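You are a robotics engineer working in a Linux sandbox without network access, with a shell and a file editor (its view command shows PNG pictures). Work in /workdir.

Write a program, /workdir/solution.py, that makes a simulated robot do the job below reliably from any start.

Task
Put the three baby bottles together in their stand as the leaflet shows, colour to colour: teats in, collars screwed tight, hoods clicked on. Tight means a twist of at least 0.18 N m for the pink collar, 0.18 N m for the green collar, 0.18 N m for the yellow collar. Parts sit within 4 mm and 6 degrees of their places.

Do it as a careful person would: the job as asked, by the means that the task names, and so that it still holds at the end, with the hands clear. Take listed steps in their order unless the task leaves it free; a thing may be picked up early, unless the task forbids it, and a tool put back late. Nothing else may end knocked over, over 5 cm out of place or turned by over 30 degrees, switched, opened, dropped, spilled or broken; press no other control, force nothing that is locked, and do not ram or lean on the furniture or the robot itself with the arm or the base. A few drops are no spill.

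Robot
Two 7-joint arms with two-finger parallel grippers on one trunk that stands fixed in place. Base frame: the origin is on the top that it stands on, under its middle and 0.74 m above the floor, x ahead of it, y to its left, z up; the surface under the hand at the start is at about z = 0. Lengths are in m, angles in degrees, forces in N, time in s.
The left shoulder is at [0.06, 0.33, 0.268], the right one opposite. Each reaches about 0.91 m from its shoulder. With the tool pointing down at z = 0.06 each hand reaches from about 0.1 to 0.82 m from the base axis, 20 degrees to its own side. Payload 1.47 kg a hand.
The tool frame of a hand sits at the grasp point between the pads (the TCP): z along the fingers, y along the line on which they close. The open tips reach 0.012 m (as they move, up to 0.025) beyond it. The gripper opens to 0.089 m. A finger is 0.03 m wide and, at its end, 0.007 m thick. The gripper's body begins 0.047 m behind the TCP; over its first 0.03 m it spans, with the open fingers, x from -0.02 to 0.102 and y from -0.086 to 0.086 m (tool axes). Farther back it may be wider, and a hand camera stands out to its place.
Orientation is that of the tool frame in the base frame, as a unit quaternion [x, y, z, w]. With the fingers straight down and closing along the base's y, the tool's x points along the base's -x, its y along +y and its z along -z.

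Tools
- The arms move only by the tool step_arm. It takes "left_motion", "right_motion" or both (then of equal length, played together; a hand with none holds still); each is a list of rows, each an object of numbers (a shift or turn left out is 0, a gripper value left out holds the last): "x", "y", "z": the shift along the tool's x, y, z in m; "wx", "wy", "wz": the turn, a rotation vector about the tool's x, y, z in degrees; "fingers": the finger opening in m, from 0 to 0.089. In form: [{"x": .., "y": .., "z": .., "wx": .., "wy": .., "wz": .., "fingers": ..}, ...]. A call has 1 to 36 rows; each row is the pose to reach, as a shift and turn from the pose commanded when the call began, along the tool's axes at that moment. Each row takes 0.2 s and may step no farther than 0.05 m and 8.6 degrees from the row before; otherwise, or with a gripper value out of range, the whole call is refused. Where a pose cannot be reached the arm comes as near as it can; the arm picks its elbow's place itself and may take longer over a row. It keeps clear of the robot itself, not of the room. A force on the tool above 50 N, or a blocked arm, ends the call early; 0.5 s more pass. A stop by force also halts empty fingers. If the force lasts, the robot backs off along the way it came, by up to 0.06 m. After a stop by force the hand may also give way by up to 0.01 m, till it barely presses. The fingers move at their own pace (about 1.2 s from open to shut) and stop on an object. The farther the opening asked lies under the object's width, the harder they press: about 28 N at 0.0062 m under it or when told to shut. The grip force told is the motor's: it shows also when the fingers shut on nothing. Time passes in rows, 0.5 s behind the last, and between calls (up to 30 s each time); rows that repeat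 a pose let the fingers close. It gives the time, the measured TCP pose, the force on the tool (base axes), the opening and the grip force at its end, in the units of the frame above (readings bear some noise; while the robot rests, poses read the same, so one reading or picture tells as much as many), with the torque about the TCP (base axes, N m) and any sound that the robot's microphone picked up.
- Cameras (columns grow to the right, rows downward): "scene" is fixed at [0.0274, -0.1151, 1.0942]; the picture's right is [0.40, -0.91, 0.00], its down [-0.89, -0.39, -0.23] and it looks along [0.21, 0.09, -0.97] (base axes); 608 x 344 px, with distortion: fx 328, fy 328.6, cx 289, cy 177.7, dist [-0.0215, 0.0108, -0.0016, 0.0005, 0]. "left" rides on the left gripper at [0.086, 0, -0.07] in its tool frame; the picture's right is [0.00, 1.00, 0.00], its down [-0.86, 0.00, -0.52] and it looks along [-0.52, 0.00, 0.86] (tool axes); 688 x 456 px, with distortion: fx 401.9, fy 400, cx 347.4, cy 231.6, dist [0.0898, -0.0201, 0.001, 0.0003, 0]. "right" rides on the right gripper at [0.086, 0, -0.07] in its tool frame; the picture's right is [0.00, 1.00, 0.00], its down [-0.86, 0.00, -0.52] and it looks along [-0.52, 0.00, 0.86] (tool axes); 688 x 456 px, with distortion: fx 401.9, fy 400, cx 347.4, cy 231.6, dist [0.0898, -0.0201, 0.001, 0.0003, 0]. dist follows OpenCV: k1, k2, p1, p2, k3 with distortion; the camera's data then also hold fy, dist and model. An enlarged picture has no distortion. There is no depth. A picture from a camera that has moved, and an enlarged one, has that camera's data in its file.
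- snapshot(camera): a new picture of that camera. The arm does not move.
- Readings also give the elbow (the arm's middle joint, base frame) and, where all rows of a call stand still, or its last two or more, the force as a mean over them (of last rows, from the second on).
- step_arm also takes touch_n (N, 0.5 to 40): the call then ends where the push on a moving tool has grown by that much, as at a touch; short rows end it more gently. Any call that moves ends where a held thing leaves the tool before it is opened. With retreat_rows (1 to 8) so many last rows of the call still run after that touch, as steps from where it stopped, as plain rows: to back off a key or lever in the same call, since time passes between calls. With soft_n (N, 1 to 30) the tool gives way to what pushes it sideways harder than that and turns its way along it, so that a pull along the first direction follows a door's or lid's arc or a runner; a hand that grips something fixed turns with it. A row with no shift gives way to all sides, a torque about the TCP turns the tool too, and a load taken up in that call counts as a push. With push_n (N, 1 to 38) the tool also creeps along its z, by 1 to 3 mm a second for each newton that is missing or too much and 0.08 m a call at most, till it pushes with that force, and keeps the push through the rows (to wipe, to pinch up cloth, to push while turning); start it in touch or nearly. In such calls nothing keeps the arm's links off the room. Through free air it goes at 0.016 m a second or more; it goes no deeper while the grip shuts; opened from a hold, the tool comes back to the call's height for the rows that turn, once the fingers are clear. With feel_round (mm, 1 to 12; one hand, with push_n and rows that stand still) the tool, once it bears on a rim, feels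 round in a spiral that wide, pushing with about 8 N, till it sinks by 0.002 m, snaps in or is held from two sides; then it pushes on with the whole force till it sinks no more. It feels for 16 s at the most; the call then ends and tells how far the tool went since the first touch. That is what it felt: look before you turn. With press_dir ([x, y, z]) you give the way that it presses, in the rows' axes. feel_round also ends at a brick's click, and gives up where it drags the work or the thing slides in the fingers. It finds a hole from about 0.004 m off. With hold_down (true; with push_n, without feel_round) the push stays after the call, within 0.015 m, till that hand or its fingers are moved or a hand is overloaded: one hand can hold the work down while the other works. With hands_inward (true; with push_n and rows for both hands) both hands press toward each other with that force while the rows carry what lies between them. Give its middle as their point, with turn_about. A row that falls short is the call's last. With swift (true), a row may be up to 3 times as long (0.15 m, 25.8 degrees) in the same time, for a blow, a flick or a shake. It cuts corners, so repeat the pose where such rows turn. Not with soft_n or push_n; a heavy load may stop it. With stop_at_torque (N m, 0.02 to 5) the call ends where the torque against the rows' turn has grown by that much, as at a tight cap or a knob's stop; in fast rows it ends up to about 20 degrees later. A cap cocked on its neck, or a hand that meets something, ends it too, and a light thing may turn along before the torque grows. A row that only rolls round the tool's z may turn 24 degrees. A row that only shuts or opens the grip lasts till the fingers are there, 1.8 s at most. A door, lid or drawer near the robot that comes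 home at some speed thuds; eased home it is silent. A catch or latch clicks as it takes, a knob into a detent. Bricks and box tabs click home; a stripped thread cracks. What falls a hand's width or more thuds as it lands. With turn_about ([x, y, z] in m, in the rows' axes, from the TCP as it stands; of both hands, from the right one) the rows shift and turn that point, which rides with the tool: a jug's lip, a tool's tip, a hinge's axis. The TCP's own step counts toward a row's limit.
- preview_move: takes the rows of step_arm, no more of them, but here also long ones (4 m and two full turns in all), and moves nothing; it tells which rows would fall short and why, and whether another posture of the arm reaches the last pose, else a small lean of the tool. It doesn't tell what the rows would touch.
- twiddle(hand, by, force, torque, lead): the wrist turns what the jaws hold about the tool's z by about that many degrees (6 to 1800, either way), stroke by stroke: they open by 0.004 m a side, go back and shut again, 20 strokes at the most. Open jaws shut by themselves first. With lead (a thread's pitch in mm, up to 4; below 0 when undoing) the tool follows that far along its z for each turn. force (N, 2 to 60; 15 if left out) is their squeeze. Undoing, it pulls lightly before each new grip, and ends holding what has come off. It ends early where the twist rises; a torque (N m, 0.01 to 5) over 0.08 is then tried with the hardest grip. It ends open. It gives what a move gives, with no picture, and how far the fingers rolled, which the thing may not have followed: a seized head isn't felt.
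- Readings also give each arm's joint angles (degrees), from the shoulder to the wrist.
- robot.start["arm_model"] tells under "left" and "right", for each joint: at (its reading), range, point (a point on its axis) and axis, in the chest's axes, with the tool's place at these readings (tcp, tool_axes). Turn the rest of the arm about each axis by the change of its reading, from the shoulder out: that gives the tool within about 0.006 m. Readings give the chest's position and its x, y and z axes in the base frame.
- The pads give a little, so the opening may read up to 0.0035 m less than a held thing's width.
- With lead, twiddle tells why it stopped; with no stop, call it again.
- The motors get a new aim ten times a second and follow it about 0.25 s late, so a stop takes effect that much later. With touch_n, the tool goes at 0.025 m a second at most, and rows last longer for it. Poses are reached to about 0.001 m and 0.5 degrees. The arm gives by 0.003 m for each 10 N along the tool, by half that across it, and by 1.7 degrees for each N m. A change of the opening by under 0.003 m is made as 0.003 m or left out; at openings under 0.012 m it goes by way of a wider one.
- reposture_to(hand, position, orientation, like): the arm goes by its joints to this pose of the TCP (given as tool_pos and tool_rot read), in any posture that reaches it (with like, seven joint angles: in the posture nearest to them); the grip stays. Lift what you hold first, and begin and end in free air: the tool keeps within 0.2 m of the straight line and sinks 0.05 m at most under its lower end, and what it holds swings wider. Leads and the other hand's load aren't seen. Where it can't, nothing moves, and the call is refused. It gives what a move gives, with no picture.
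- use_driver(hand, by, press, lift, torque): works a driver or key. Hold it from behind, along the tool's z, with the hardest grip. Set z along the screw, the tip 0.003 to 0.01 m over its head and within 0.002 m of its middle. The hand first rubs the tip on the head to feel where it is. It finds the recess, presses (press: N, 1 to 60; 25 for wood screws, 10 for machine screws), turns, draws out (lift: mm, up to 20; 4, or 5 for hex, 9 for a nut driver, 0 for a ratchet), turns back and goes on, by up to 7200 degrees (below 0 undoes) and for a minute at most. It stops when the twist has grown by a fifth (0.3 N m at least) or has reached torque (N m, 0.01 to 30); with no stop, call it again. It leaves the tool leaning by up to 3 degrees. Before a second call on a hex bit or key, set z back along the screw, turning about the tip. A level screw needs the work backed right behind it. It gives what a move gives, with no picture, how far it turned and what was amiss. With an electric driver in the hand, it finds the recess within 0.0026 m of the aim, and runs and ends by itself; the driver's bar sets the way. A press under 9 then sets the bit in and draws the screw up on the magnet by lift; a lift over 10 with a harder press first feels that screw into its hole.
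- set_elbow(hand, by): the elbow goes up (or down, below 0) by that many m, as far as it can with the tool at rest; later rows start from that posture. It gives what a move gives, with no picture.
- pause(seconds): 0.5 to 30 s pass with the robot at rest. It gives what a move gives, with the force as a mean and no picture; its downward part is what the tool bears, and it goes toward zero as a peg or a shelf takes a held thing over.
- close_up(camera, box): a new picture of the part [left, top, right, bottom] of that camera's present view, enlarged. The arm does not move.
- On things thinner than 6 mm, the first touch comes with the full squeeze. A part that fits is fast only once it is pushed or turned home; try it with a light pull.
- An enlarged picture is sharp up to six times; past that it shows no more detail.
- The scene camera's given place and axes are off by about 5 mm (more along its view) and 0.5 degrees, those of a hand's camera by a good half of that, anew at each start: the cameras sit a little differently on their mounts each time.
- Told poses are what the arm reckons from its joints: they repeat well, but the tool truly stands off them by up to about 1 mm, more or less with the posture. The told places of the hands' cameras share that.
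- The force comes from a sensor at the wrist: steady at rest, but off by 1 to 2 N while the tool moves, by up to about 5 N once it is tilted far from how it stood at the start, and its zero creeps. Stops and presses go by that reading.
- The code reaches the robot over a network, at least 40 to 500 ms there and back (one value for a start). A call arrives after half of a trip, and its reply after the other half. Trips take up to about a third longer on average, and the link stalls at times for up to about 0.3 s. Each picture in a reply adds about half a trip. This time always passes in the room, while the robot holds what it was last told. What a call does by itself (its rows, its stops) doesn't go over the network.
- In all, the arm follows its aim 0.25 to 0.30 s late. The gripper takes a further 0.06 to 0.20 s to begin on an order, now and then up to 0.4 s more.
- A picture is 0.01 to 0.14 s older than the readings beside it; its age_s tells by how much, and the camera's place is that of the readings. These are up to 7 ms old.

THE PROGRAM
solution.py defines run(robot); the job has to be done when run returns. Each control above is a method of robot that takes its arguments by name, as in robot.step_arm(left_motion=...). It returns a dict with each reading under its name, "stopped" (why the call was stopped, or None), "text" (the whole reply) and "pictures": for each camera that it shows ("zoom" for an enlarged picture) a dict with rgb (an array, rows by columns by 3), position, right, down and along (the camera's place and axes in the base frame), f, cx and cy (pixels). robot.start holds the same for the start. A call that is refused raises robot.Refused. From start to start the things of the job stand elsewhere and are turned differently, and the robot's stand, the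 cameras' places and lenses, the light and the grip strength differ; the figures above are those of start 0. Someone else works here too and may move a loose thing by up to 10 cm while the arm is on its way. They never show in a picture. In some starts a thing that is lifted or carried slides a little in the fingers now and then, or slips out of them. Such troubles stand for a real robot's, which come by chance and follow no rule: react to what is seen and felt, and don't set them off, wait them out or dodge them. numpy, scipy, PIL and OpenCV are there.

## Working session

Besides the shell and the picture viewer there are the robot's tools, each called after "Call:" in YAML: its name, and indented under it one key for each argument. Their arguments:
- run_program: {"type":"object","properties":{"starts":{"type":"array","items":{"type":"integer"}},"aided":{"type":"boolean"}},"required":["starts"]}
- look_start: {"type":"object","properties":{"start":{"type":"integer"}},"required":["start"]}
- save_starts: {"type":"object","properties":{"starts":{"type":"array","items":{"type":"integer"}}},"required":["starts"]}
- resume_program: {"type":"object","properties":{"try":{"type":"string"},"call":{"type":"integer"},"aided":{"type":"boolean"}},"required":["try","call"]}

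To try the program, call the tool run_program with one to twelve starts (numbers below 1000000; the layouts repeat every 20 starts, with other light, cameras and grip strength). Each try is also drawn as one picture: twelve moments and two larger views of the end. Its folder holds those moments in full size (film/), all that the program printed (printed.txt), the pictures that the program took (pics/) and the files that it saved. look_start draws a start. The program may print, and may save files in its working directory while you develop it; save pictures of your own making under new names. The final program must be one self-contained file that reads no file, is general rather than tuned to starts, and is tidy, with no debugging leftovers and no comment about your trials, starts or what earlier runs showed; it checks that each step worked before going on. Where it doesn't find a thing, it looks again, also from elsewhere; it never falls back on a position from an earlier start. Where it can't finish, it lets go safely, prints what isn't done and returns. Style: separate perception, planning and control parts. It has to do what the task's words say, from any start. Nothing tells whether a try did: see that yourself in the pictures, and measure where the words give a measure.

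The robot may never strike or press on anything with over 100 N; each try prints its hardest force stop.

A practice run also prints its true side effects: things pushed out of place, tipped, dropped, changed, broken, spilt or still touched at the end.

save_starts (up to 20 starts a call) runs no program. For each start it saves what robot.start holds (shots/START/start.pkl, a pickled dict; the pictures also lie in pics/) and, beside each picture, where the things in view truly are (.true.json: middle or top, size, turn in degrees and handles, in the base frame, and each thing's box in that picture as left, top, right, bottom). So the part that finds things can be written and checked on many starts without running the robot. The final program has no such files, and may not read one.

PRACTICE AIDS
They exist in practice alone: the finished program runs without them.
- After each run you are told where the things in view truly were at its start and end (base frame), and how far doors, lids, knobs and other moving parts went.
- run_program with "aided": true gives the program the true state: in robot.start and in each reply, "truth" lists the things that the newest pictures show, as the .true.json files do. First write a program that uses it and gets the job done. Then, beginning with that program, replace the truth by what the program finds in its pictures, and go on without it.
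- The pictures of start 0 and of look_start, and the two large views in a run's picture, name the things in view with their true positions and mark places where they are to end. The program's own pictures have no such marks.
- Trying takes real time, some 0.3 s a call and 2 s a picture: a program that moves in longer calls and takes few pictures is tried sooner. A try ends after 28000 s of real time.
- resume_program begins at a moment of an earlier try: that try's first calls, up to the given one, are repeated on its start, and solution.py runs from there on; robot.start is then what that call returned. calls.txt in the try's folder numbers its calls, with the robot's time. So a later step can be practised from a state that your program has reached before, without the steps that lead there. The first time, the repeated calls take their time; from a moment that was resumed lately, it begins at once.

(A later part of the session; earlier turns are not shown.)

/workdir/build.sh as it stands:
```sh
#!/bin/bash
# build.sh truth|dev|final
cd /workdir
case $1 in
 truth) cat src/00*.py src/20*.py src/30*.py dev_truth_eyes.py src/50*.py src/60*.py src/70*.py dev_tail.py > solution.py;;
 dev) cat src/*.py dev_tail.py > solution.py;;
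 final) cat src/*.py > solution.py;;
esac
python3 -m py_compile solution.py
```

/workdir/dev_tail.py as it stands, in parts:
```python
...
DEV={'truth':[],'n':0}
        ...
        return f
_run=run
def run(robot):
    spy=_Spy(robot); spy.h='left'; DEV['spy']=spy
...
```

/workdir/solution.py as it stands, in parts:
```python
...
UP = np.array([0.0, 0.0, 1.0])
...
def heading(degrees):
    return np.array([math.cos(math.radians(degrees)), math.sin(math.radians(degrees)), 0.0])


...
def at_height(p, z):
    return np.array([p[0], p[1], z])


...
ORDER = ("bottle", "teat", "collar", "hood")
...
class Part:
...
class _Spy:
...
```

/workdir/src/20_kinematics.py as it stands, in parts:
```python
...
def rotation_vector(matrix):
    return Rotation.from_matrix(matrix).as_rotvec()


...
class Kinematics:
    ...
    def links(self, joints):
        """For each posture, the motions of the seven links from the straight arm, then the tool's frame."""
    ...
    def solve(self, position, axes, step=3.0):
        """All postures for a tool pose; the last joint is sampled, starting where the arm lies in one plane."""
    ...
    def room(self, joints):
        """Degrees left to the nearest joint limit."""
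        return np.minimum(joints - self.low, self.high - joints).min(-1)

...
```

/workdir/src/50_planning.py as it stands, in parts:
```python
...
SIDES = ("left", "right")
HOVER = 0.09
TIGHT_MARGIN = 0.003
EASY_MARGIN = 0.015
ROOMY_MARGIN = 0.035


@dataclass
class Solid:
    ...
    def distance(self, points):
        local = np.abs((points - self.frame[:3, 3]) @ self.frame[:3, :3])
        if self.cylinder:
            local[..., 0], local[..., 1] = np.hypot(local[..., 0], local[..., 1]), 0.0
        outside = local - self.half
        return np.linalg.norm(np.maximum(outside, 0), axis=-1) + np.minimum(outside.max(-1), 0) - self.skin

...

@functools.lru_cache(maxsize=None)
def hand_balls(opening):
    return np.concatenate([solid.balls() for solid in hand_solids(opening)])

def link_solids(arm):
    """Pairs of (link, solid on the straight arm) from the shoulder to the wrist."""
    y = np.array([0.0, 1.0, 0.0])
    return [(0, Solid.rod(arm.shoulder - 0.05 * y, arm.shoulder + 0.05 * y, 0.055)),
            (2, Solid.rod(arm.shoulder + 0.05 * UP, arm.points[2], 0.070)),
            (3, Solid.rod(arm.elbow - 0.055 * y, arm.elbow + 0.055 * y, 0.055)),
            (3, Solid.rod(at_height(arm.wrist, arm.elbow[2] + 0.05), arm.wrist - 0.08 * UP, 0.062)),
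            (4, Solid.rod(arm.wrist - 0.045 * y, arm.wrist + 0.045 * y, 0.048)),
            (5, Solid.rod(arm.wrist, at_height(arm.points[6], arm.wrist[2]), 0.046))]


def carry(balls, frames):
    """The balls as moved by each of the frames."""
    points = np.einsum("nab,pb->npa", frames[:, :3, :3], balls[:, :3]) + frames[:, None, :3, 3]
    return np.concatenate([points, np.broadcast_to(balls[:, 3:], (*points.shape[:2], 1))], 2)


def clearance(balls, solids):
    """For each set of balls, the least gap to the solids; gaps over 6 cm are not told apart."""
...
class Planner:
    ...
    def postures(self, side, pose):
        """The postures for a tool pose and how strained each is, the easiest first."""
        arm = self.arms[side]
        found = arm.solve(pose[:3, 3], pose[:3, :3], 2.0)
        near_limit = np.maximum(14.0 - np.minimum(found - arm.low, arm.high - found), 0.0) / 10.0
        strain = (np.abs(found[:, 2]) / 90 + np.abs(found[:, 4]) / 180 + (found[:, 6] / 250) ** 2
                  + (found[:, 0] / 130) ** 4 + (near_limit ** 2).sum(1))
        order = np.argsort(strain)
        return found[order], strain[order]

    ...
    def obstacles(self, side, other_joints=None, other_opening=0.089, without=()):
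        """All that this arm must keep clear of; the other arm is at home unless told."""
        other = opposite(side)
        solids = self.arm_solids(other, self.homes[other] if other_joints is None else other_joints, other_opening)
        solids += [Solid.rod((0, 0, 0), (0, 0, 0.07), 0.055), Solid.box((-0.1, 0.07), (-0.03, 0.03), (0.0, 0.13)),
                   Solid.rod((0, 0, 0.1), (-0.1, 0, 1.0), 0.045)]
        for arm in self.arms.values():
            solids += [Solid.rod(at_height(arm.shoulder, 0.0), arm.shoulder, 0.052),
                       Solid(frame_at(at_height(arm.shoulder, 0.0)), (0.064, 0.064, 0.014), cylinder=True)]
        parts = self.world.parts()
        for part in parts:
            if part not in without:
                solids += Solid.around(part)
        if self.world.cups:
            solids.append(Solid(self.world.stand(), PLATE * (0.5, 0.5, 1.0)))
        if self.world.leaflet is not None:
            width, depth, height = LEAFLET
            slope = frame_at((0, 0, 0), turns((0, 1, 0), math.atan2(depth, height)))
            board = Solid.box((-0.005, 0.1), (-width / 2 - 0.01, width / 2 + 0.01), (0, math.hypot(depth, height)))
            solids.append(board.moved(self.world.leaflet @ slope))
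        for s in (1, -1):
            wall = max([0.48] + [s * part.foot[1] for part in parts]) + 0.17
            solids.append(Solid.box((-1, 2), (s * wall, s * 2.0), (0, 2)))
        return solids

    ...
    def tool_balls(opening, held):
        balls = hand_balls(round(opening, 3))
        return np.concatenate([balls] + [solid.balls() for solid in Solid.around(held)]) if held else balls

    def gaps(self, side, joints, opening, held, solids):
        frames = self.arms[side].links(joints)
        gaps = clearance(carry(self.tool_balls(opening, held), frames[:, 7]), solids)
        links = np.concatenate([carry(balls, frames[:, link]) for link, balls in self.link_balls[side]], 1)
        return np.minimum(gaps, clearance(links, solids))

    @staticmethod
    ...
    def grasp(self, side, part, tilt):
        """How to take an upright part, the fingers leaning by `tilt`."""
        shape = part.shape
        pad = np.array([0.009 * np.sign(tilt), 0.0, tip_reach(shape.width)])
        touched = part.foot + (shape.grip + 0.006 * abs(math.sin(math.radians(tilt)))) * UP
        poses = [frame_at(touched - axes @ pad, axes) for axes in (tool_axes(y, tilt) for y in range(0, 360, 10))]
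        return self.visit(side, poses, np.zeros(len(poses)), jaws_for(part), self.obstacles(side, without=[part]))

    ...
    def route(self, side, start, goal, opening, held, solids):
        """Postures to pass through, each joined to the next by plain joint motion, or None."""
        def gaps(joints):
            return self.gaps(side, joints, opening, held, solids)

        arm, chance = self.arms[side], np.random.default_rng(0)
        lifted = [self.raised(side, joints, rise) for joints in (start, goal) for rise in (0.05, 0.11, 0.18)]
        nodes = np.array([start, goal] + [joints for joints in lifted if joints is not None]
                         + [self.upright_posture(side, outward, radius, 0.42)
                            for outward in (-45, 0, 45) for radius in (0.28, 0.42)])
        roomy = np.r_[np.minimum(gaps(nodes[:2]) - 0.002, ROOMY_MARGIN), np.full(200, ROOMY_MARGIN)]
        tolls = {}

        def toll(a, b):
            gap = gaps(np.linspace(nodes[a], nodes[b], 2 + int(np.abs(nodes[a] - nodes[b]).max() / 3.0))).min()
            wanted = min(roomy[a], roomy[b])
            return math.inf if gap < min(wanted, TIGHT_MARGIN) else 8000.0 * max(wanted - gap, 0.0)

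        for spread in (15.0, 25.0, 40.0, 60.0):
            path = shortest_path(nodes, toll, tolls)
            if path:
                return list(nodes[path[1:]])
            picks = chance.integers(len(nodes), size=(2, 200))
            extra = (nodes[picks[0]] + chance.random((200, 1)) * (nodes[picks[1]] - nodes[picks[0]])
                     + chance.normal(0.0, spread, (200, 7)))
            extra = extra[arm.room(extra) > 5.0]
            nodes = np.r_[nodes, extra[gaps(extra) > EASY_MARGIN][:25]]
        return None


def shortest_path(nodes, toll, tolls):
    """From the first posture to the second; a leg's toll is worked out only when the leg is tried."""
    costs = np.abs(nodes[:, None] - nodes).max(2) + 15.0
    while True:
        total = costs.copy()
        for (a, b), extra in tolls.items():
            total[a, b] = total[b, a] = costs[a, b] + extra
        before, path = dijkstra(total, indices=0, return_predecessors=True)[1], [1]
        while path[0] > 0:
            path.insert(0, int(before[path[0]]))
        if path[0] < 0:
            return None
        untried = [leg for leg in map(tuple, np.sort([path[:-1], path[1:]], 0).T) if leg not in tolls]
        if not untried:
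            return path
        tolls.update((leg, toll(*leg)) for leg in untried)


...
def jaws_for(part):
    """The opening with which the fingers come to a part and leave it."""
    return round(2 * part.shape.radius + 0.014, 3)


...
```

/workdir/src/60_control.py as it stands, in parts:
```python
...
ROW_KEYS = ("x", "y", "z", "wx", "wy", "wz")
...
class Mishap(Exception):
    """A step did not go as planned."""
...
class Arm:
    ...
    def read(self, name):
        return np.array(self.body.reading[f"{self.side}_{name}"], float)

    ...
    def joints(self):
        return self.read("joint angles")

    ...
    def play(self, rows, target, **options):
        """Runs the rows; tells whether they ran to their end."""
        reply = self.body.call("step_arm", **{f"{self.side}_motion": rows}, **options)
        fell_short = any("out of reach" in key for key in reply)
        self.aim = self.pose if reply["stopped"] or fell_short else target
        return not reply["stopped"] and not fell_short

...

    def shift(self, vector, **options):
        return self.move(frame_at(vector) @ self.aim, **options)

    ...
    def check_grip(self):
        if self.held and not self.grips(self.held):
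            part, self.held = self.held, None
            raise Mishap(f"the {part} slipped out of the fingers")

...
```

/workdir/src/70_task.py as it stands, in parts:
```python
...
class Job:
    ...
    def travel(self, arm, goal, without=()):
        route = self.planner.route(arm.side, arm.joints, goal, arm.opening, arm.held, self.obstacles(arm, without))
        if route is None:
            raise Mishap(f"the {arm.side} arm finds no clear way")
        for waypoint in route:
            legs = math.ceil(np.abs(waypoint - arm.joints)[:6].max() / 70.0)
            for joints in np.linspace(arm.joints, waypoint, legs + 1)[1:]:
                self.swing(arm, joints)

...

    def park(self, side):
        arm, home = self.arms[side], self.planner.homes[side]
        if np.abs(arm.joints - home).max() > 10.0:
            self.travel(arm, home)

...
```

```bash
cd /workdir; cat runs/02[246]*/trace.txt | grep -o " dq [0-9]*" | awk '{print $2}' | sort -n | uniq -c | tr '\n' ';'; echo; grep -E " dq ([89]|[1-9][0-9]+)" runs/02[246]*/trace.txt | cut -c1-170; ls runs/026_start6; grep -n -A12 "recover/survey/view" runs/026_start2/trace.txt | grep -E "fit/pick" | head -12 | cut -c1-220
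```

```text
    404 0;    485 1;    217 2;     62 3;     36 4;     11 5;     13 6;      8 7;      9 8;      4 9;      1 10;      7 12;      1 14;      1 16;      1 22;      1 24;      1 185;
runs/022_start0/trace.txt:65 fit/place/travel/reposture l [0.3827, -0.0415, 0.288] y130 F [-0.1, 0.3, -0.6] T 0.01 o 0.0496 25.2  dq 8   
runs/024_start0/trace.txt:38 calibrate/travel/reposture r [0.382, -0.0431, 0.2099] y107 F [0.5, 0.4, 0.2] T -0.01 o 0.0888 0.0  dq 9   
runs/024_start0/trace.txt:68 fit/place/travel/reposture l [0.3819, -0.0424, 0.1776] y130 F [-0.1, 0.4, -0.5] T 0.01 o 0.0496 24.8  dq 8   
runs/024_start0/trace.txt:125 fit/place/travel/reposture l [0.3828, -0.0408, 0.2388] y130 F [0.2, 0.3, 0.0] T 0.01 o 0.0199 10.9  dq 12   
runs/024_start0/trace.txt:163 fit/place/travel/reposture r [0.3834, 0.0476, 0.2274] y-130 F [-0.1, 0.2, -0.2] T -0.01 o 0.0504 27.2  dq 8   
runs/024_start0/trace.txt:247 fit/screw/travel/reposture l [0.3786, -0.0026, 0.2559] y167 F [0.2, -0.5, -0.3] T 0.06 o 0.0676 0.0  dq 12   
runs/024_start1/trace.txt:457 fit/pick/travel/reposture r [0.3265, -0.1413, 0.213] y-96 F [-1.5, -0.8, -0.4] T -0.11 o 0.0617 0.1  dq 9   
runs/026_start10/trace.txt:24 calibrate/travel/swing/reposture l [0.4589, 0.0785, 0.2102] y33 F [0.1, 0.1, 0.2] T 0.0 o 0.0888 0.0  dq 9   
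runs/026_start10/trace.txt:26 calibrate/travel/swing/reposture l [0.4592, 0.0798, 0.2102] y148 F [-0.2, 0.5, 0.4] T 0.0 o 0.0888 0.1  dq 8   
runs/026_start10/trace.txt:28 calibrate/travel/swing/reposture l [0.4592, 0.0799, 0.2099] y-97 F [0.0, 0.1, 0.5] T 0.0 o 0.0888 0.1  dq 8   
runs/026_start11/trace.txt:37 calibrate/travel/swing/reposture r [0.4779, -0.1442, 0.2095] y89 F [-0.4, 0.2, -0.4] T -0.01 o 0.0887 0.1  dq 9   
runs/026_start11/trace.txt:362 fit/screw/travel/swing/reposture l [0.3789, -0.1377, 0.1891] y150 F [0.5, 0.2, -0.4] T -0.14 o 0.0676 0.0  dq 24   
runs/026_start2/trace.txt:99 fit/place/travel/swing/reposture l [0.4501, 0.1167, 0.179] y150 F [0.1, -0.1, -0.4] T 0.01 o 0.0493 24.9  dq 22   
runs/026_start3/trace.txt:107 fit/pick/travel/swing/reposture r [0.4402, -0.0519, 0.27] y-145 F [0.0, 0.0, 0.1] T 0.0 o 0.0473 0.0  dq 8   
runs/026_start4/trace.txt:354 fit/place/travel/swing/reposture r [0.4177, 0.0004, 0.2777] y-130 F [-0.2, 0.2, -0.4] T -0.03 o 0.0497 26.8  dq 12   
runs/026_start4/trace.txt:355 fit/place/travel/swing/reposture r [0.4177, 0.0002, 0.2271] y-130 F [-0.1, 0.0, -0.3] T -0.02 o 0.0497 27.5  dq 12   
runs/026_start4/trace.txt:393 fit/screw/travel/swing/reposture r [0.4183, 0.001, 0.2221] y-130 F [-0.1, 0.0, -0.5] T -0.01 o 0.0597 0.0  dq 8   
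runs/026_start6/trace.txt:28 calibrate/travel/swing/reposture l [0.3704, 0.0007, 0.2105] y133 F [0.0, 0.1, -0.2] T 0.0 o 0.0888 0.0  dq 8   
runs/026_start6/trace.txt:30 calibrate/travel/swing/reposture l [0.3704, 0.0006, 0.2098] y-112 F [-0.1, -0.1, 0.4] T 0.0 o 0.0888 0.0  dq 12   
runs/026_start6/trace.txt:36 calibrate/travel/swing/reposture r [0.3699, -0.0001, 0.2096] y-133 F [0.1, 0.0, 0.1] T 0.01 o 0.0888 0.0  dq 8   
runs/026_start6/trace.txt:38 calibrate/travel/swing/reposture r [0.3702, -0.0003, 0.2094] y112 F [-0.2, 0.1, 0.3] T 0.01 o 0.0888 0.1  dq 12   
runs/026_start6/trace.txt:197 fit/screw/travel/swing/reposture l [0.5885, 0.0574, 0.2869] y123 F [-0.8, -1.1, 1.1] T 0.22 o 0.0676 0.1  dq 185   
runs/026_start6/trace.txt:198 fit/screw/travel/swing/reposture l [0.4435, 0.11, 0.0299] y110 F [-1.4, 1.2, 4.0] T 0.16 o 0.0681 0.8  dq 16 stopped (left hand): the force 
runs/026_start7/trace.txt:164 fit/pick/travel/swing/reposture l [0.251, -0.0441, 0.1136] y120 F [0.2, -0.4, -0.1] T 0.0 o 0.0645 0.1  dq 12   
runs/026_start7/trace.txt:292 fit/screw/travel/swing/reposture l [0.399, 0.1518, 0.2403] y180 F [-0.5, -0.2, -0.3] T 0.03 o 0.0675 0.1  dq 14   
runs/026_start8/trace.txt:25 calibrate/travel/swing/reposture l [0.4584, 0.0493, 0.2102] y30 F [-0.4, 0.3, 0.0] T -0.01 o 0.0887 0.0  dq 10   
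calls.txt
film
film.png
pics
pics.pkl
printed.txt
solution.py
start.pkl
trace.txt
152-148 fit/pick/fingers l [0.2892, 0.4897, 0.38] y-145 F [-0.01, 0.07, -0.26] T 0.0 o 0.0477 0.1    
153-149 fit/pick/travel/swing/reposture l [0.3962, 0.3033, 0.1232] y160 F [0.3, 0.2, 0.1] T 0.01 o 0.0477 0.0  dq 0   
154-150 fit/pick/view/picture snapshot
155-151 fit/pick/settle_at/move l [0.3965, 0.3035, 0.0721] y160 F [-0.1, 0.3, -0.3] T 0.02 o 0.0477 0.1    
157-153 fit/pick/view/picture snapshot
158-154 fit/pick/shift/move l [0.3953, 0.3035, 0.0334] y160 F [0.0, 0.0, -0.2] T 0.0 o 0.0477 0.0    
159-155 fit/pick/view/picture snapshot
160-156 fit/pick/fingers l [0.3957, 0.3043, 0.0341] y160 F [-0.24, -0.11, 0.42] T 0.01 o 0.0208 9.8    
161-157 fit/pick/shift/move l [0.3947, 0.3044, 0.1232] y160 F [-0.1, 0.2, -0.2] T 0.0 o 0.0208 9.2    
226-222 fit/pick/fingers l [0.2895, 0.491, 0.3798] y-145 F [-0.09, 0.16, -0.26] T 0.0 o 0.048 0.0    
227-223 fit/pick/travel/swing/reposture l [0.4926, 0.3953, 0.4335] y-147 F [-0.2, -0.7, -1.2] T 0.1 o 0.048 0.0  dq 0   
228-224 fit/pick/travel/swing/reposture l [0.4755, 0.4535, 0.3096] y-46 F [0.3, 0.2, -1.2] T -0.02 o 0.048 0.1  dq 2   
```

```bash
cd /workdir; python3 - <<'E'
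s=open('src/60_control.py').read()
s=s.replace('''    def shift(self, vector, **options):''','''    def sweep(self, poses):
        """Goes through tool poses that lie close together; tells whether it got to the last."""
        def shift_and_turn(a, b):
            change = np.linalg.inv(a) @ b
            return np.r_[change[:3, 3], np.degrees(rotation_vector(change[:3, :3]))]

        rows, last = [], self.aim
        for pose, following in zip(poses, [*poses[1:], None]):
            if following is not None:
                step = shift_and_turn(last, following)
                if np.linalg.norm(step[:3]) < 0.048 and np.linalg.norm(step[3:]) < 8.0:
                    continue
            row, last = shift_and_turn(self.aim, pose), pose
            rows.append(dict(zip(ROW_KEYS, row.tolist())))
            if following is None or len(rows) == 36 or np.linalg.norm(row[3:]) > 150.0:
                if not self.play(rows, pose):
                    return False
                rows = []
        return True

    def shift(self, vector, **options):''')
open('src/60_control.py','w').write(s)
s=open('src/70_task.py').read()
a=s.index('        for waypoint in route:'); b=s.index('    def park(')
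s=s[:a]+'''        legs = zip([arm.joints, *route], route)
        path = np.concatenate([np.linspace(a, b, 2 + int(np.abs(b - a).max() * 2)) for a, b in legs])
        arrived = arm.sweep(self.planner.arms[arm.side].links(path)[:, 7])
        arm.check_grip()
        if not arrived:
            raise Mishap(f"the {arm.side} arm was stopped on its way")

'''+s[b:]
open('src/70_task.py','w').write(s)
s=open('src/50_planning.py').read()
s=s.replace('''        found = arm.solve(pose[:3, 3], pose[:3, :3], 2.0)
''','''        found = arm.solve(pose[:3, 3], pose[:3, :3], 2.0)
        found = found[plain(found)]
''')
s=s.replace("extra = extra[arm.room(extra) > 5.0]","extra = extra[(arm.room(extra) > 5.0) & plain(extra)]")
s=s.replace('''def shortest_path(''','''def plain(joints):
    """Whether neither the upper arm nor the forearm is twisted far round."""
    return (np.abs(joints[:, 2]) < 75.0) & (np.abs(joints[:, 4]) < 115.0)


def shortest_path(''')
open('src/50_planning.py','w').write(s)
s=open('dev_tail.py').read()
s=s.replace("_run=run\n",'''_travel=Job.travel
def _tr(self,arm,goal,*a,**k):
    q0=arm.joints
    try: _travel(self,arm,goal,*a,**k)
    finally:
        K=self.planner.arms[arm.side]; el=lambda q:(K.links(q)[0,3]@np.r_[K.elbow,1])[:3]
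        print('   TRAVEL',q0.round(),'goal',goal.round(),'got',arm.joints.round(),'elbow off %.3f'%np.linalg.norm(el(goal)-el(arm.joints)),file=DEV['spy'].log)
Job.travel=_tr
np.set_printoptions(linewidth=200,suppress=True)
_run=run
''')
open('dev_tail.py','w').write(s)
E
(python3 t_plan.py 0 1 2 3 4 5 6 7 8 9 > tmp/a.txt 2>&1 &  python3 t_plan.py 10 11 12 13 14 15 16 17 18 19 > tmp/b.txt 2>&1; wait); cat tmp/a.txt tmp/b.txt | sed -E 's/; [pgy]:[lr] yaw[^;]*//g' | cut -c1-330;  grep -n -A8 "^22[4-9] " runs/026_start2/trace.txt | head -14 | cut -c1-200
```

```text
0 15s p:r yaw -250 slope 10 c 1.3+1.7 st 100
1 10s p:l yaw -230 slope 10 c 1.4+1.6 st 100; NOSCREW green
2 13s pink collar [0.119 0.037] r tilt 12 cost 1.8; yellow collar [ 0.096 -0.053] l tilt 24 cost 0.6; green hood [0.169 0.24 ] l tilt 0 cost 3.2
3 13s teat [0.058 0.227] l tilt 36 cost 0.3
4 12s teat [0.207 0.347] l tilt 0 cost 2.2
5 13s p:r yaw -210 slope 10 c 1.5+1.7 st 100
6 13s teat [0.226 0.387] r tilt 12 cost 0.9; yellow hood [ 0.204 -0.428] r tilt 12 cost 1.2
7 11s p:l yaw 90 slope 10 c 1.5+1.8 st 70; NOSCREW green
8 15s yellow bottle [0.113 0.175] l tilt 0 cost 2.2
9 13s p:r yaw -70 slope 10 c 1.3+1.4 st 60; yellow hood [ 0.172 -0.281] l tilt 24 cost 0.3
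10 14s green bottle [0.177 0.259] l tilt 24 cost 0.2
11 13s p:l yaw 80 slope 10 c 1.7+1.7 st 100
12 11s p:r yaw -70 slope 10 c 2.3+1.3 st 80
13 14s teat [0.297 0.514] l tilt 36 cost 0.0; yellow hood [ 0.206 -0.282] l tilt 12 cost 0.3
14 13s p:r yaw -240 slope 10 c 1.3+1.6 st 100
15 13s p:l yaw 40 slope 10 c 1.2+1.6 st 70
16 12s teat [0.211 0.39 ] l tilt 0 cost 2.3; green collar [ 0.246 -0.368] l tilt 12 cost 0.5
17 13s p:l yaw -250 slope 10 c 1.4+1.6 st 100
18 13s green bottle [0.143 0.243] l tilt 24 cost 0.6
19 13s teat [0.082 0.203] l tilt 0 cost 3.1
228:224 fit/pick/travel/swing/reposture l [0.4755, 0.4535, 0.3096] y-46 F [0.3, 0.2, -1.2] T -0.02 o 0.048 0.1  dq 2   
229:225 fit/pick/travel/swing/reposture l [0.1854, 0.349, 0.1232] y-30 F [-0.2, 0.2, -0.3] T 0.0 o 0.048 0.0  dq 0   
230:226 fit/pick/view/picture snapshot
231:227 fit/pick/settle_at/move l [0.1846, 0.3493, 0.1023] y-30 F [-0.2, 0.1, 0.0] T 0.0 o 0.048 0.1    ['left hand out of reach, approached as far as the arm can']
232:228 fit/pick/view/picture snapshot
233:229 fit/pick/shift/move l [0.1846, 0.3493, 0.1025] y-30 F [-0.1, 0.1, -0.1] T 0.01 o 0.048 0.1    ['left hand out of reach, approached as far as the arm can']
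234-230 fit/pick/shift/move l [0.1848, 0.3492, 0.1465] y-30 F [-0.2, -0.1, -0.3] T -0.01 o 0.048 0.0    ['left hand out of reach, approached as far as the arm can']
235-231 recover/fingers l [0.1849, 0.3492, 0.1463] y-30 F [-0.21, -0.1, -0.22] T -0.01 o 0.0883 0.1    
236-232 recover/fingers r [0.2893, -0.4907, 0.3797] y145 F [-0.47, -0.04, -0.24] T 0.0 o 0.0883 0.1    
237-233 recover/survey/shift/move r [0.2895, -0.491, 0.3808] y145 F [-0.7, 0.1, -0.3] T 0.0 o 0.0883 0.0    
238-234 recover/survey/shift/move l [0.1849, 0.3492, 0.1463] y-30 F [-0.3, -0.1, -0.2] T -0.01 o 0.0883 0.2    ['left hand out of reach, approached as far as the arm can']
239-235 survey/park/travel/swing/reposture l [0.4788, 0.455, 0.3339] y-45 F [-0.1, 0.1, -1.5] T -0.02 o 0.0883 0.0  dq 6   
240-236 survey/park/travel/swing/reposture l [0.508, 0.3807, 0.4513] y-152 F [-0.2, -0.6, -1.3] T 0.09 o 0.0883 0.1  dq 0   
241-237 survey/park/travel/swing/reposture l [0.3194, 0.4802, 0.3794] y-150 F [-0.2, 0.1, -0.2] T 0.0 o 0.0883 0.0  dq 1   
```

```bash
cd /workdir; python3 - <<'E'
s=open('src/50_planning.py').read()
s=s.replace('''        gaps = clearance(carry(self.tool_balls(opening, held), frames[:, 7]), solids)
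        links = np.concatenate([carry(balls, frames[:, link]) for link, balls in self.link_balls[side]], 1)
        return np.minimum(gaps, clearance(links, solids))
''','''        hand = self.tool_balls(opening, held)
        links = np.concatenate([carry(balls, frames[:, link]) for link, balls in self.link_balls[side]], 1)
        gaps = np.minimum(clearance(carry(hand, frames[:, 7]), solids), clearance(links, solids))
        for link, solid in link_solids(self.arms[side])[:2]:
            near = carry(hand, np.linalg.inv(frames[:, link]) @ frames[:, 7])
            gaps = np.minimum(gaps, (solid.distance(near[..., :3]) - near[..., 3]).min(1) - SELF_MARGIN)
        return gaps
''')
s=s.replace("ROOMY_MARGIN = 0.035\n","ROOMY_MARGIN = 0.035\nSELF_MARGIN = 0.012\n")
s=s.replace("arm.shoulder, 0.052),","arm.shoulder, 0.052 + SELF_MARGIN),")
s=s.replace("def link_solids(arm):","@functools.lru_cache(maxsize=None)\ndef link_solids(arm):")
open('src/50_planning.py','w').write(s)
E
cat > exp_preview.py <<'E'

def run(robot):
    spy=_Spy(robot); spy.h='left'; DEV['spy']=spy
    job=Job(spy); P=job.planner
    for side in SIDES:
        job.arms[side].shift(max(0.0, 0.38 - job.arms[side].pose[2, 3]) * UP); job.park(side)
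    rng=np.random.default_rng(SEED); n=0
    for side in SIDES:
        arm=job.arms[side]; K=P.arms[side]
        for k in range(N):
            kind=ORDER[k%4]; a=rng.uniform(-100,90); r=rng.uniform(.11,.28) if k%3 else rng.uniform(.28,.8)
            part=Part(kind,'pink',at_height(K.shoulder,0)+r*heading(a*(1 if side=='left' else -1)))
            if part.foot[0]<0.02: continue
            job.world.loose[:]=[part]
            gs=[(abs(t)/8+g.cost,t,g) for t in (0,-12,12,-24,24,-36,36) for g in [P.grasp(side,part,t)] if g]
            if not gs: print(side[0],kind,'r %.2f a %.0f'%(r,a),'no grasp'); continue
            _,t,g=min(gs,key=lambda x:x[0])
            route=P.route(side,arm.joints,g.above,jaws_for(part),None,job.obstacles(arm))
            if route is None: print(side[0],kind,'r %.2f a %.0f'%(r,a),'no route'); continue
            legs=list(zip([arm.joints,*route],route)); m=33//len(legs)
            poses=list(K.links(np.concatenate([np.linspace(a_,b_,min(m,12)+1)[1:] for a_,b_ in legs]))[:,7])+[g.pose]
            rows=[]
            for p in poses:
                c=np.linalg.inv(arm.aim)@p
                rows.append(dict(zip(ROW_KEYS,np.r_[c[:3,3],np.degrees(rotation_vector(c[:3,:3]))].tolist())))
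            try: rep=robot.preview_move(**{side+'_motion':rows})
            except robot.Refused as e: print('refused',e); continue
            if n<1: print({a_:b_ for a_,b_ in rep.items()})
            n+=1
            if 'short' in rep['text'] and 'no row' not in rep['text'].lower(): print(side[0],kind,'r %.2f a %.0f'%(r,a),'tilt',t,g.joints.round(),len(rows),rep['text'][:260])
    print(n,'previews')
E
./build.sh truth; (echo "SEED=1; N=6"; cat exp_preview.py) >> solution.py
```

```text
(no output)
```

Call:
resume_program:
  try: "026_start6"
  call: 0
  aided: true

```text
refused: call: 1 to 198 in that try
```

Call:
run_program:
  starts: [6]
  aided: true

```text
start 6: the program ran to its end; ended at 27 s after 18 calls; force stops 0; side effects: none; picture: runs/027_start6/film.png
truly, at the start (base frame, m): bottle stand middle [0.37, 0.0, 0.02], turned -90.0 degrees; pink baby bottle middle [0.477, 0.176, 0.056], turned 50.0 degrees; teat middle [0.226, 0.387, 0.019], turned 34.0 degrees; green baby bottle middle [0.146, 0.154, 0.056], turned -26.0 degrees; teat middle [0.303, 0.47, 0.019], turned -9.0 degrees; yellow baby bottle middle [0.376, 0.241, 0.056], turned 174.0 degrees; teat middle [0.29, 0.229, 0.019], turned -40.0 degrees; pink collar middle [0.169, -0.029, 0.009], turned 90.0 degrees; pink hood middle [0.269, -0.06, 0.023], turned 166.0 degrees; green collar middle [0.279, -0.241, 0.009], turned 89.0 degrees; green hood middle [0.468, -0.019, 0.023], turned -23.0 degrees; yellow collar middle [0.247, 0.102, 0.009], turned 122.0 degrees; yellow hood middle [0.204, -0.428, 0.023], turned -165.0 degrees; leaflet middle [0.646, -0.07, 0.133], turned -90.0 degrees
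truly, at the end (base frame, m): bottle stand middle [0.37, 0.0, 0.02], turned -90.0 degrees; pink baby bottle middle [0.477, 0.176, 0.056], turned 50.0 degrees; teat middle [0.226, 0.387, 0.019], turned 34.0 degrees; green baby bottle middle [0.146, 0.154, 0.056], turned -26.0 degrees; teat middle [0.303, 0.47, 0.019], turned -9.0 degrees; yellow baby bottle middle [0.376, 0.241, 0.056], turned 174.0 degrees; teat middle [0.29, 0.229, 0.019], turned -40.0 degrees; pink collar middle [0.169, -0.029, 0.009], turned 90.0 degrees; pink hood middle [0.269, -0.06, 0.023], turned 166.0 degrees; green collar middle [0.279, -0.241, 0.009], turned 89.0 degrees; green hood middle [0.468, -0.019, 0.023], turned -23.0 degrees; yellow collar middle [0.247, 0.102, 0.009], turned 122.0 degrees; yellow hood middle [0.204, -0.428, 0.023], turned -165.0 degrees
{'stopped': None, 'text': 'every row is in reach', 'every row is in reach': '', 'truth': [{'name': 'bottle stand', 'centre': [0.37, 0.0, 0.02], 'size': [0.27, 0.084, 0.04], 'yaw': -90.0, 'tilt': 0, 'foot_top_z': [0.0, 0.04]}, {'name': 'pink baby bottle', 'centre': [0.477, 0.176, 0.056], 'size': [0.052, 0.052, 0.112], 'yaw': 50.0, 'tilt': 0, 'foot_top_z': [0.0, 0.112]}, {'name': 'teat', 'centre': [0.226, 0.387, 0.019], 'size': [0.034, 0.034, 0.038], 'yaw': 34.0, 'tilt': 0, 'foot_top_z': [0.0, 0.038]}, {'name': 'green baby bottle', 'centre': [0.146, 0.154, 0.056], 'size': [0.052, 0.052, 0.112], 'yaw': -26.0, 'tilt': 0, 'foot_top_z': [0.0, 0.112]}, {'name': 'teat', 'centre': [0.303, 0.47, 0.019], 'size': [0.034, 0.034, 0.038], 'yaw': -9.0, 'tilt': 0, 'foot_top_z': [0.0, 0.038]}, {'name': 'yellow baby bottle', 'centre': [0.376, 0.241, 0.056], 'size': [0.052, 0.052, 0.112], 'yaw': 174.0, 'tilt': 0, 'foot_top_z': [0.0, 0.112]}, {'name':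 'teat', 'centre': [0.29, 0.229, 0.019], 'size': [0.034, 0.034, 0.038], 'yaw': -40.0, 'tilt': 0, 'foot_top_z': [0.0, 0.038]}, {'name': 'pink collar', 'centre': [0.169, -0.029, 0.009], 'size': [0.049, 0.049, 0.017], 'yaw': 90.0, 'tilt': 0, 'foot_top_z': [0.0, 0.017]}, {'name': 'pink hood', 'centre': [0.269, -0.06, 0.023], 'size': [0.048, 0.048, 0.045], 'yaw': 166.0, 'tilt': 0, 'foot_top_z': [0.0, 0.045]}, {'name': 'green collar', 'centre': [0.279, -0.241, 0.009], 'size': [0.049, 0.049, 0.017], 'yaw': 89.0, 'tilt': 0, 'foot_top_z': [0.0, 0.017]}, {'name': 'green hood', 'centre': [0.468, -0.019, 0.023], 'size': [0.048, 0.048, 0.045], 'yaw': -23.0, 'tilt': 0, 'foot_top_z': [0.0, 0.045]}, {'name': 'yellow collar', 'centre': [0.247, 0.102, 0.009], 'size': [0.049, 0.049, 0.017], 'yaw': 122.0, 'tilt': 0, 'foot_top_z': [0.0, 0.017]}, {'name': 'yellow hood', 'centre': [0.204, -0.428, 0.023], 'size': [0.048, 0.048, 0.045], 'yaw': -165.0, 'tilt': 0, 'foot_top_z': [0.0, 0.045]}], 'pictures': {}}
12 previews
```

```bash
cd /workdir; sed -i "/if n<1: print/d; s/if 'short' in rep\['text'\] and 'no row' not in rep\['text'\].lower():/if 'every row is in reach' not in rep['text']:/" exp_preview.py; ./build.sh truth; (echo "SEED=1; N=80"; cat exp_preview.py) >> solution.py
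```

```text
(no output)
```

Call:
run_program:
  starts: [6]

```text
start 6: the program ran to its end; ended at 157 s after 162 calls; force stops 0; side effects: none; picture: runs/028_start6/film.png
truly, at the start (base frame, m): bottle stand middle [0.37, 0.0, 0.02], turned -90.0 degrees; pink baby bottle middle [0.477, 0.176, 0.056], turned 50.0 degrees; teat middle [0.226, 0.387, 0.019], turned 34.0 degrees; green baby bottle middle [0.146, 0.154, 0.056], turned -26.0 degrees; teat middle [0.303, 0.47, 0.019], turned -9.0 degrees; yellow baby bottle middle [0.376, 0.241, 0.056], turned 174.0 degrees; teat middle [0.29, 0.229, 0.019], turned -40.0 degrees; pink collar middle [0.169, -0.029, 0.009], turned 90.0 degrees; pink hood middle [0.269, -0.06, 0.023], turned 166.0 degrees; green collar middle [0.279, -0.241, 0.009], turned 89.0 degrees; green hood middle [0.468, -0.019, 0.023], turned -23.0 degrees; yellow collar middle [0.247, 0.102, 0.009], turned 122.0 degrees; yellow hood middle [0.204, -0.428, 0.023], turned -165.0 degrees; leaflet middle [0.646, -0.07, 0.133], turned -90.0 degrees
truly, at the end (base frame, m): bottle stand middle [0.37, 0.0, 0.02], turned -90.0 degrees; pink baby bottle middle [0.477, 0.176, 0.056], turned 50.0 degrees; teat middle [0.226, 0.387, 0.019], turned 34.0 degrees; green baby bottle middle [0.146, 0.154, 0.056], turned -26.0 degrees; teat middle [0.303, 0.47, 0.019], turned -9.0 degrees; yellow baby bottle middle [0.376, 0.241, 0.056], turned 174.0 degrees; teat middle [0.29, 0.229, 0.019], turned -40.0 degrees; pink collar middle [0.169, -0.029, 0.009], turned 90.0 degrees; pink hood middle [0.269, -0.06, 0.023], turned 166.0 degrees; green collar middle [0.279, -0.241, 0.009], turned 89.0 degrees; green hood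 middle [0.468, -0.019, 0.023], turned -23.0 degrees; yellow collar middle [0.247, 0.102, 0.009], turned 122.0 degrees; yellow hood middle [0.204, -0.428, 0.023], turned -165.0 degrees
l collar r 0.55 a -92 tilt 36 [  79.   32.   -0.  130.  -55.  -23. -154.] 13 left hand would fall short: row 7, 8, 9, 12 (row 7: the arm would meet the robot's body; short by 0.007 m and 24.0 degrees; another posture of the arm reaches the last pose)
r bottle r 0.19 a -97 no route
r bottle r 0.32 a -96 no grasp
r collar r 0.78 a -88 no grasp
156 previews
```

```bash
cd /workdir; python3 - <<'E'
s=open('src/50_planning.py').read()
a=s.index('        def toll(a, b):'); b=s.index('        for spread in')
s=s[:a]+'''        def toll(a, b):
            steps = np.linspace(nodes[a], nodes[b], 2 + int(np.abs(nodes[a] - nodes[b]).max() / 3.0))
            gap, wanted = gaps(steps).min(), min(roomy[a], roomy[b])
            if gap < min(wanted, TIGHT_MARGIN):
                return math.inf
            tool = arm.links(steps)[:, 7]
            lowest = carry(self.tool_balls(opening, held), tool)[1:, :, 2].min(1)
            skimmed = np.linalg.norm(np.diff(tool[:, :2, 3], axis=0), axis=1) @ np.maximum(CRUISE - lowest, 0.0)
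            return 8000.0 * max(wanted - gap, 0.0) + 20000.0 * skimmed

'''+s[b:]
s=s.replace("HOVER = 0.09\n","HOVER = 0.09\nCRUISE = 0.135\n")
open('src/50_planning.py','w').write(s)
E
./build.sh truth; (python3 t_route.py 0 1 2 3 4 5 6 7 8 9 > tmp/a.txt 2>&1 &  python3 t_route.py 10 11 12 13 14 15 16 17 18 19 > tmp/b.txt 2>&1; wait); cat tmp/a.txt tmp/b.txt | cut -c1-200
```

```text
0 12s pink bottle [0.235 0.206] r [1, 3] 0s [ 72.  21.  -0. 100.   0.  60.   2.]; green bottle [0.379 0.311] l [1, 3] 0s [  3. -26.  -0. 152.  -0.  54.   3.]
1 9s yellow bottle [0.39  0.185] l [1, 3] 1s [ 24. -17.  -0. 144.  -0.  52.   4.]
2 13s vase 0.41; green bottle [0.367 0.41 ] l [1, 3] 0s [-15. -26.  -0. 152.  -0.  54.  -5.]
3 12s pink bottle [0.467 0.199] l [1, 3] 0s [ 18.  -4.   0. 131.   0.  52.  -2.]; green bottle [0.399 0.458] l [1, 3] 0s [-21. -16.  -0. 144.  -0.  52.  -1.]
4 12s pink bottle [0.225 0.089] l [1, 3] 0s [ 56. -32.  -0. 156.  -0.  56.  -4.]; green bottle [0.557 0.168] l [1, 3] 0s [ 18.  13.   0. 110.  -0.  56.  -2.]; yellow bottle [0.384 0.411] l [1, 3] 0s [
5 11s pink bottle [0.338 0.42 ] l [1, 3] 0s [-18. -32.  -0. 156.  -0.  56.   2.]; green bottle [0.326 0.313] l [1, 3] 0s [  4. -39.  -0. 160.  -0.  58.   4.]; yellow bottle [0.635 0.333] l [1, 3] 0s [
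6 12s pink bottle [0.477 0.176] l [1, 3] 0s [ 20.  -1.   0. 128.  -0.  53.   0.]; green bottle [0.146 0.154] r [1, 3] 0s [ 80.   8.  -0. 118.  -0.  55.  10.]; yellow bottle [0.376 0.241] l [1, 3] 0s [
7 8s pink bottle [0.567 0.386] l [1, 3] 0s [ -6.  11.   0. 113.  -0.  56.   4.]; green bottle [0.461 0.397] l [1, 3] 0s [-10.  -8.   0. 136.   0.  52.   0.]; yellow bottle [0.266 0.06 ] l [1, 3] 0s [ 
8 12s yellow bottle [0.113 0.175] r [1, 3] 1s [ 80.   5.   3. 124.   8.  41. 147.]
9 8s pink bottle [0.562 0.205] l [1, 3] 0s [ 14.  12.   0. 112.  -0.  56.   4.]
10 9s yellow bottle [0.249 0.114] l [1, 3] 0s [ 49. -33.  -0. 157.  -0.  56.  -1.]
11 10s pink bottle [0.442 0.052] r [1, 3] 0s [ 45.  16.  -0. 106.   0.  58.  -5.]; green bottle [0.335 0.366] l [1, 3] 0s [ -7. -36.  -0. 159.  -0.  57.   3.]; yellow bottle [ 0.222 -0.089] r [1, 3] 0
12 11s vase 0.40; pink bottle [0.565 0.296] l [1, 3] 0s [  4.  10.   0. 114.  -0.  55.   4.]; green bottle [0.221 0.404] l [1, 3] 0s [-26. -51.   0. 164.   1.  79.   4.]
13 13s pink bottle [0.329 0.044] r [1, 3] 0s [ 54.   2.  -0. 125.  -0.  53.   4.]; green bottle [0.358 0.239] r [1, 3] 0s [62. 37. -0. 74.  0. 69.  2.]; yellow bottle [0.22  0.123] r [1, 3] 0s [ 71.  
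14 9s pink bottle [0.199 0.02 ] l [1, 3] 0s [ 66. -21.  -0. 148.  -0.  53.  -4.]; green bottle [0.393 0.451] l [1, 3] 0s [-20. -18.  -0. 145.  -0.  53.   0.]; yellow bottle [ 0.289 -0.017] r [1, 3] 0s
15 12s 
16 12s pink bottle [ 0.141 -0.017] r [1, 3] 0s [ 75. -25.   0. 151.   0.  54.  46.]; green bottle [0.275 0.185] r [1, 3] 0s [ 67.  20.  -0. 101.   0.  59.   7.]; yellow bottle [0.372 0.183] l [1, 3] 0
17 10s pink bottle [ 0.147 -0.053] r [1, 3] 0s [ 73. -33.   0. 156.   0.  56. -27.]; green bottle [0.372 0.001] r [1, 3] 0s [ 47.   1.  -0. 126.  -0.  53.  -3.]; yellow bottle [0.464 0.196] l [1, 3] 0
18 10s pink bottle [0.25  0.301] r [1, 3] 0s [73. 42. -0. 67.  0. 71.  3.]; yellow bottle [0.238 0.107] l [1, 3] 0s [ 51. -34.  -0. 157.  -0.  56.   1.]
19 14s pink bottle [ 0.519 -0.013] l [1, 3] 0s [37. 23.  0. 97. -0. 60. -3.]; yellow bottle [0.367 0.171] r [1, 3] 0s [59. 25. -0. 93.  0. 62. -1.]
```

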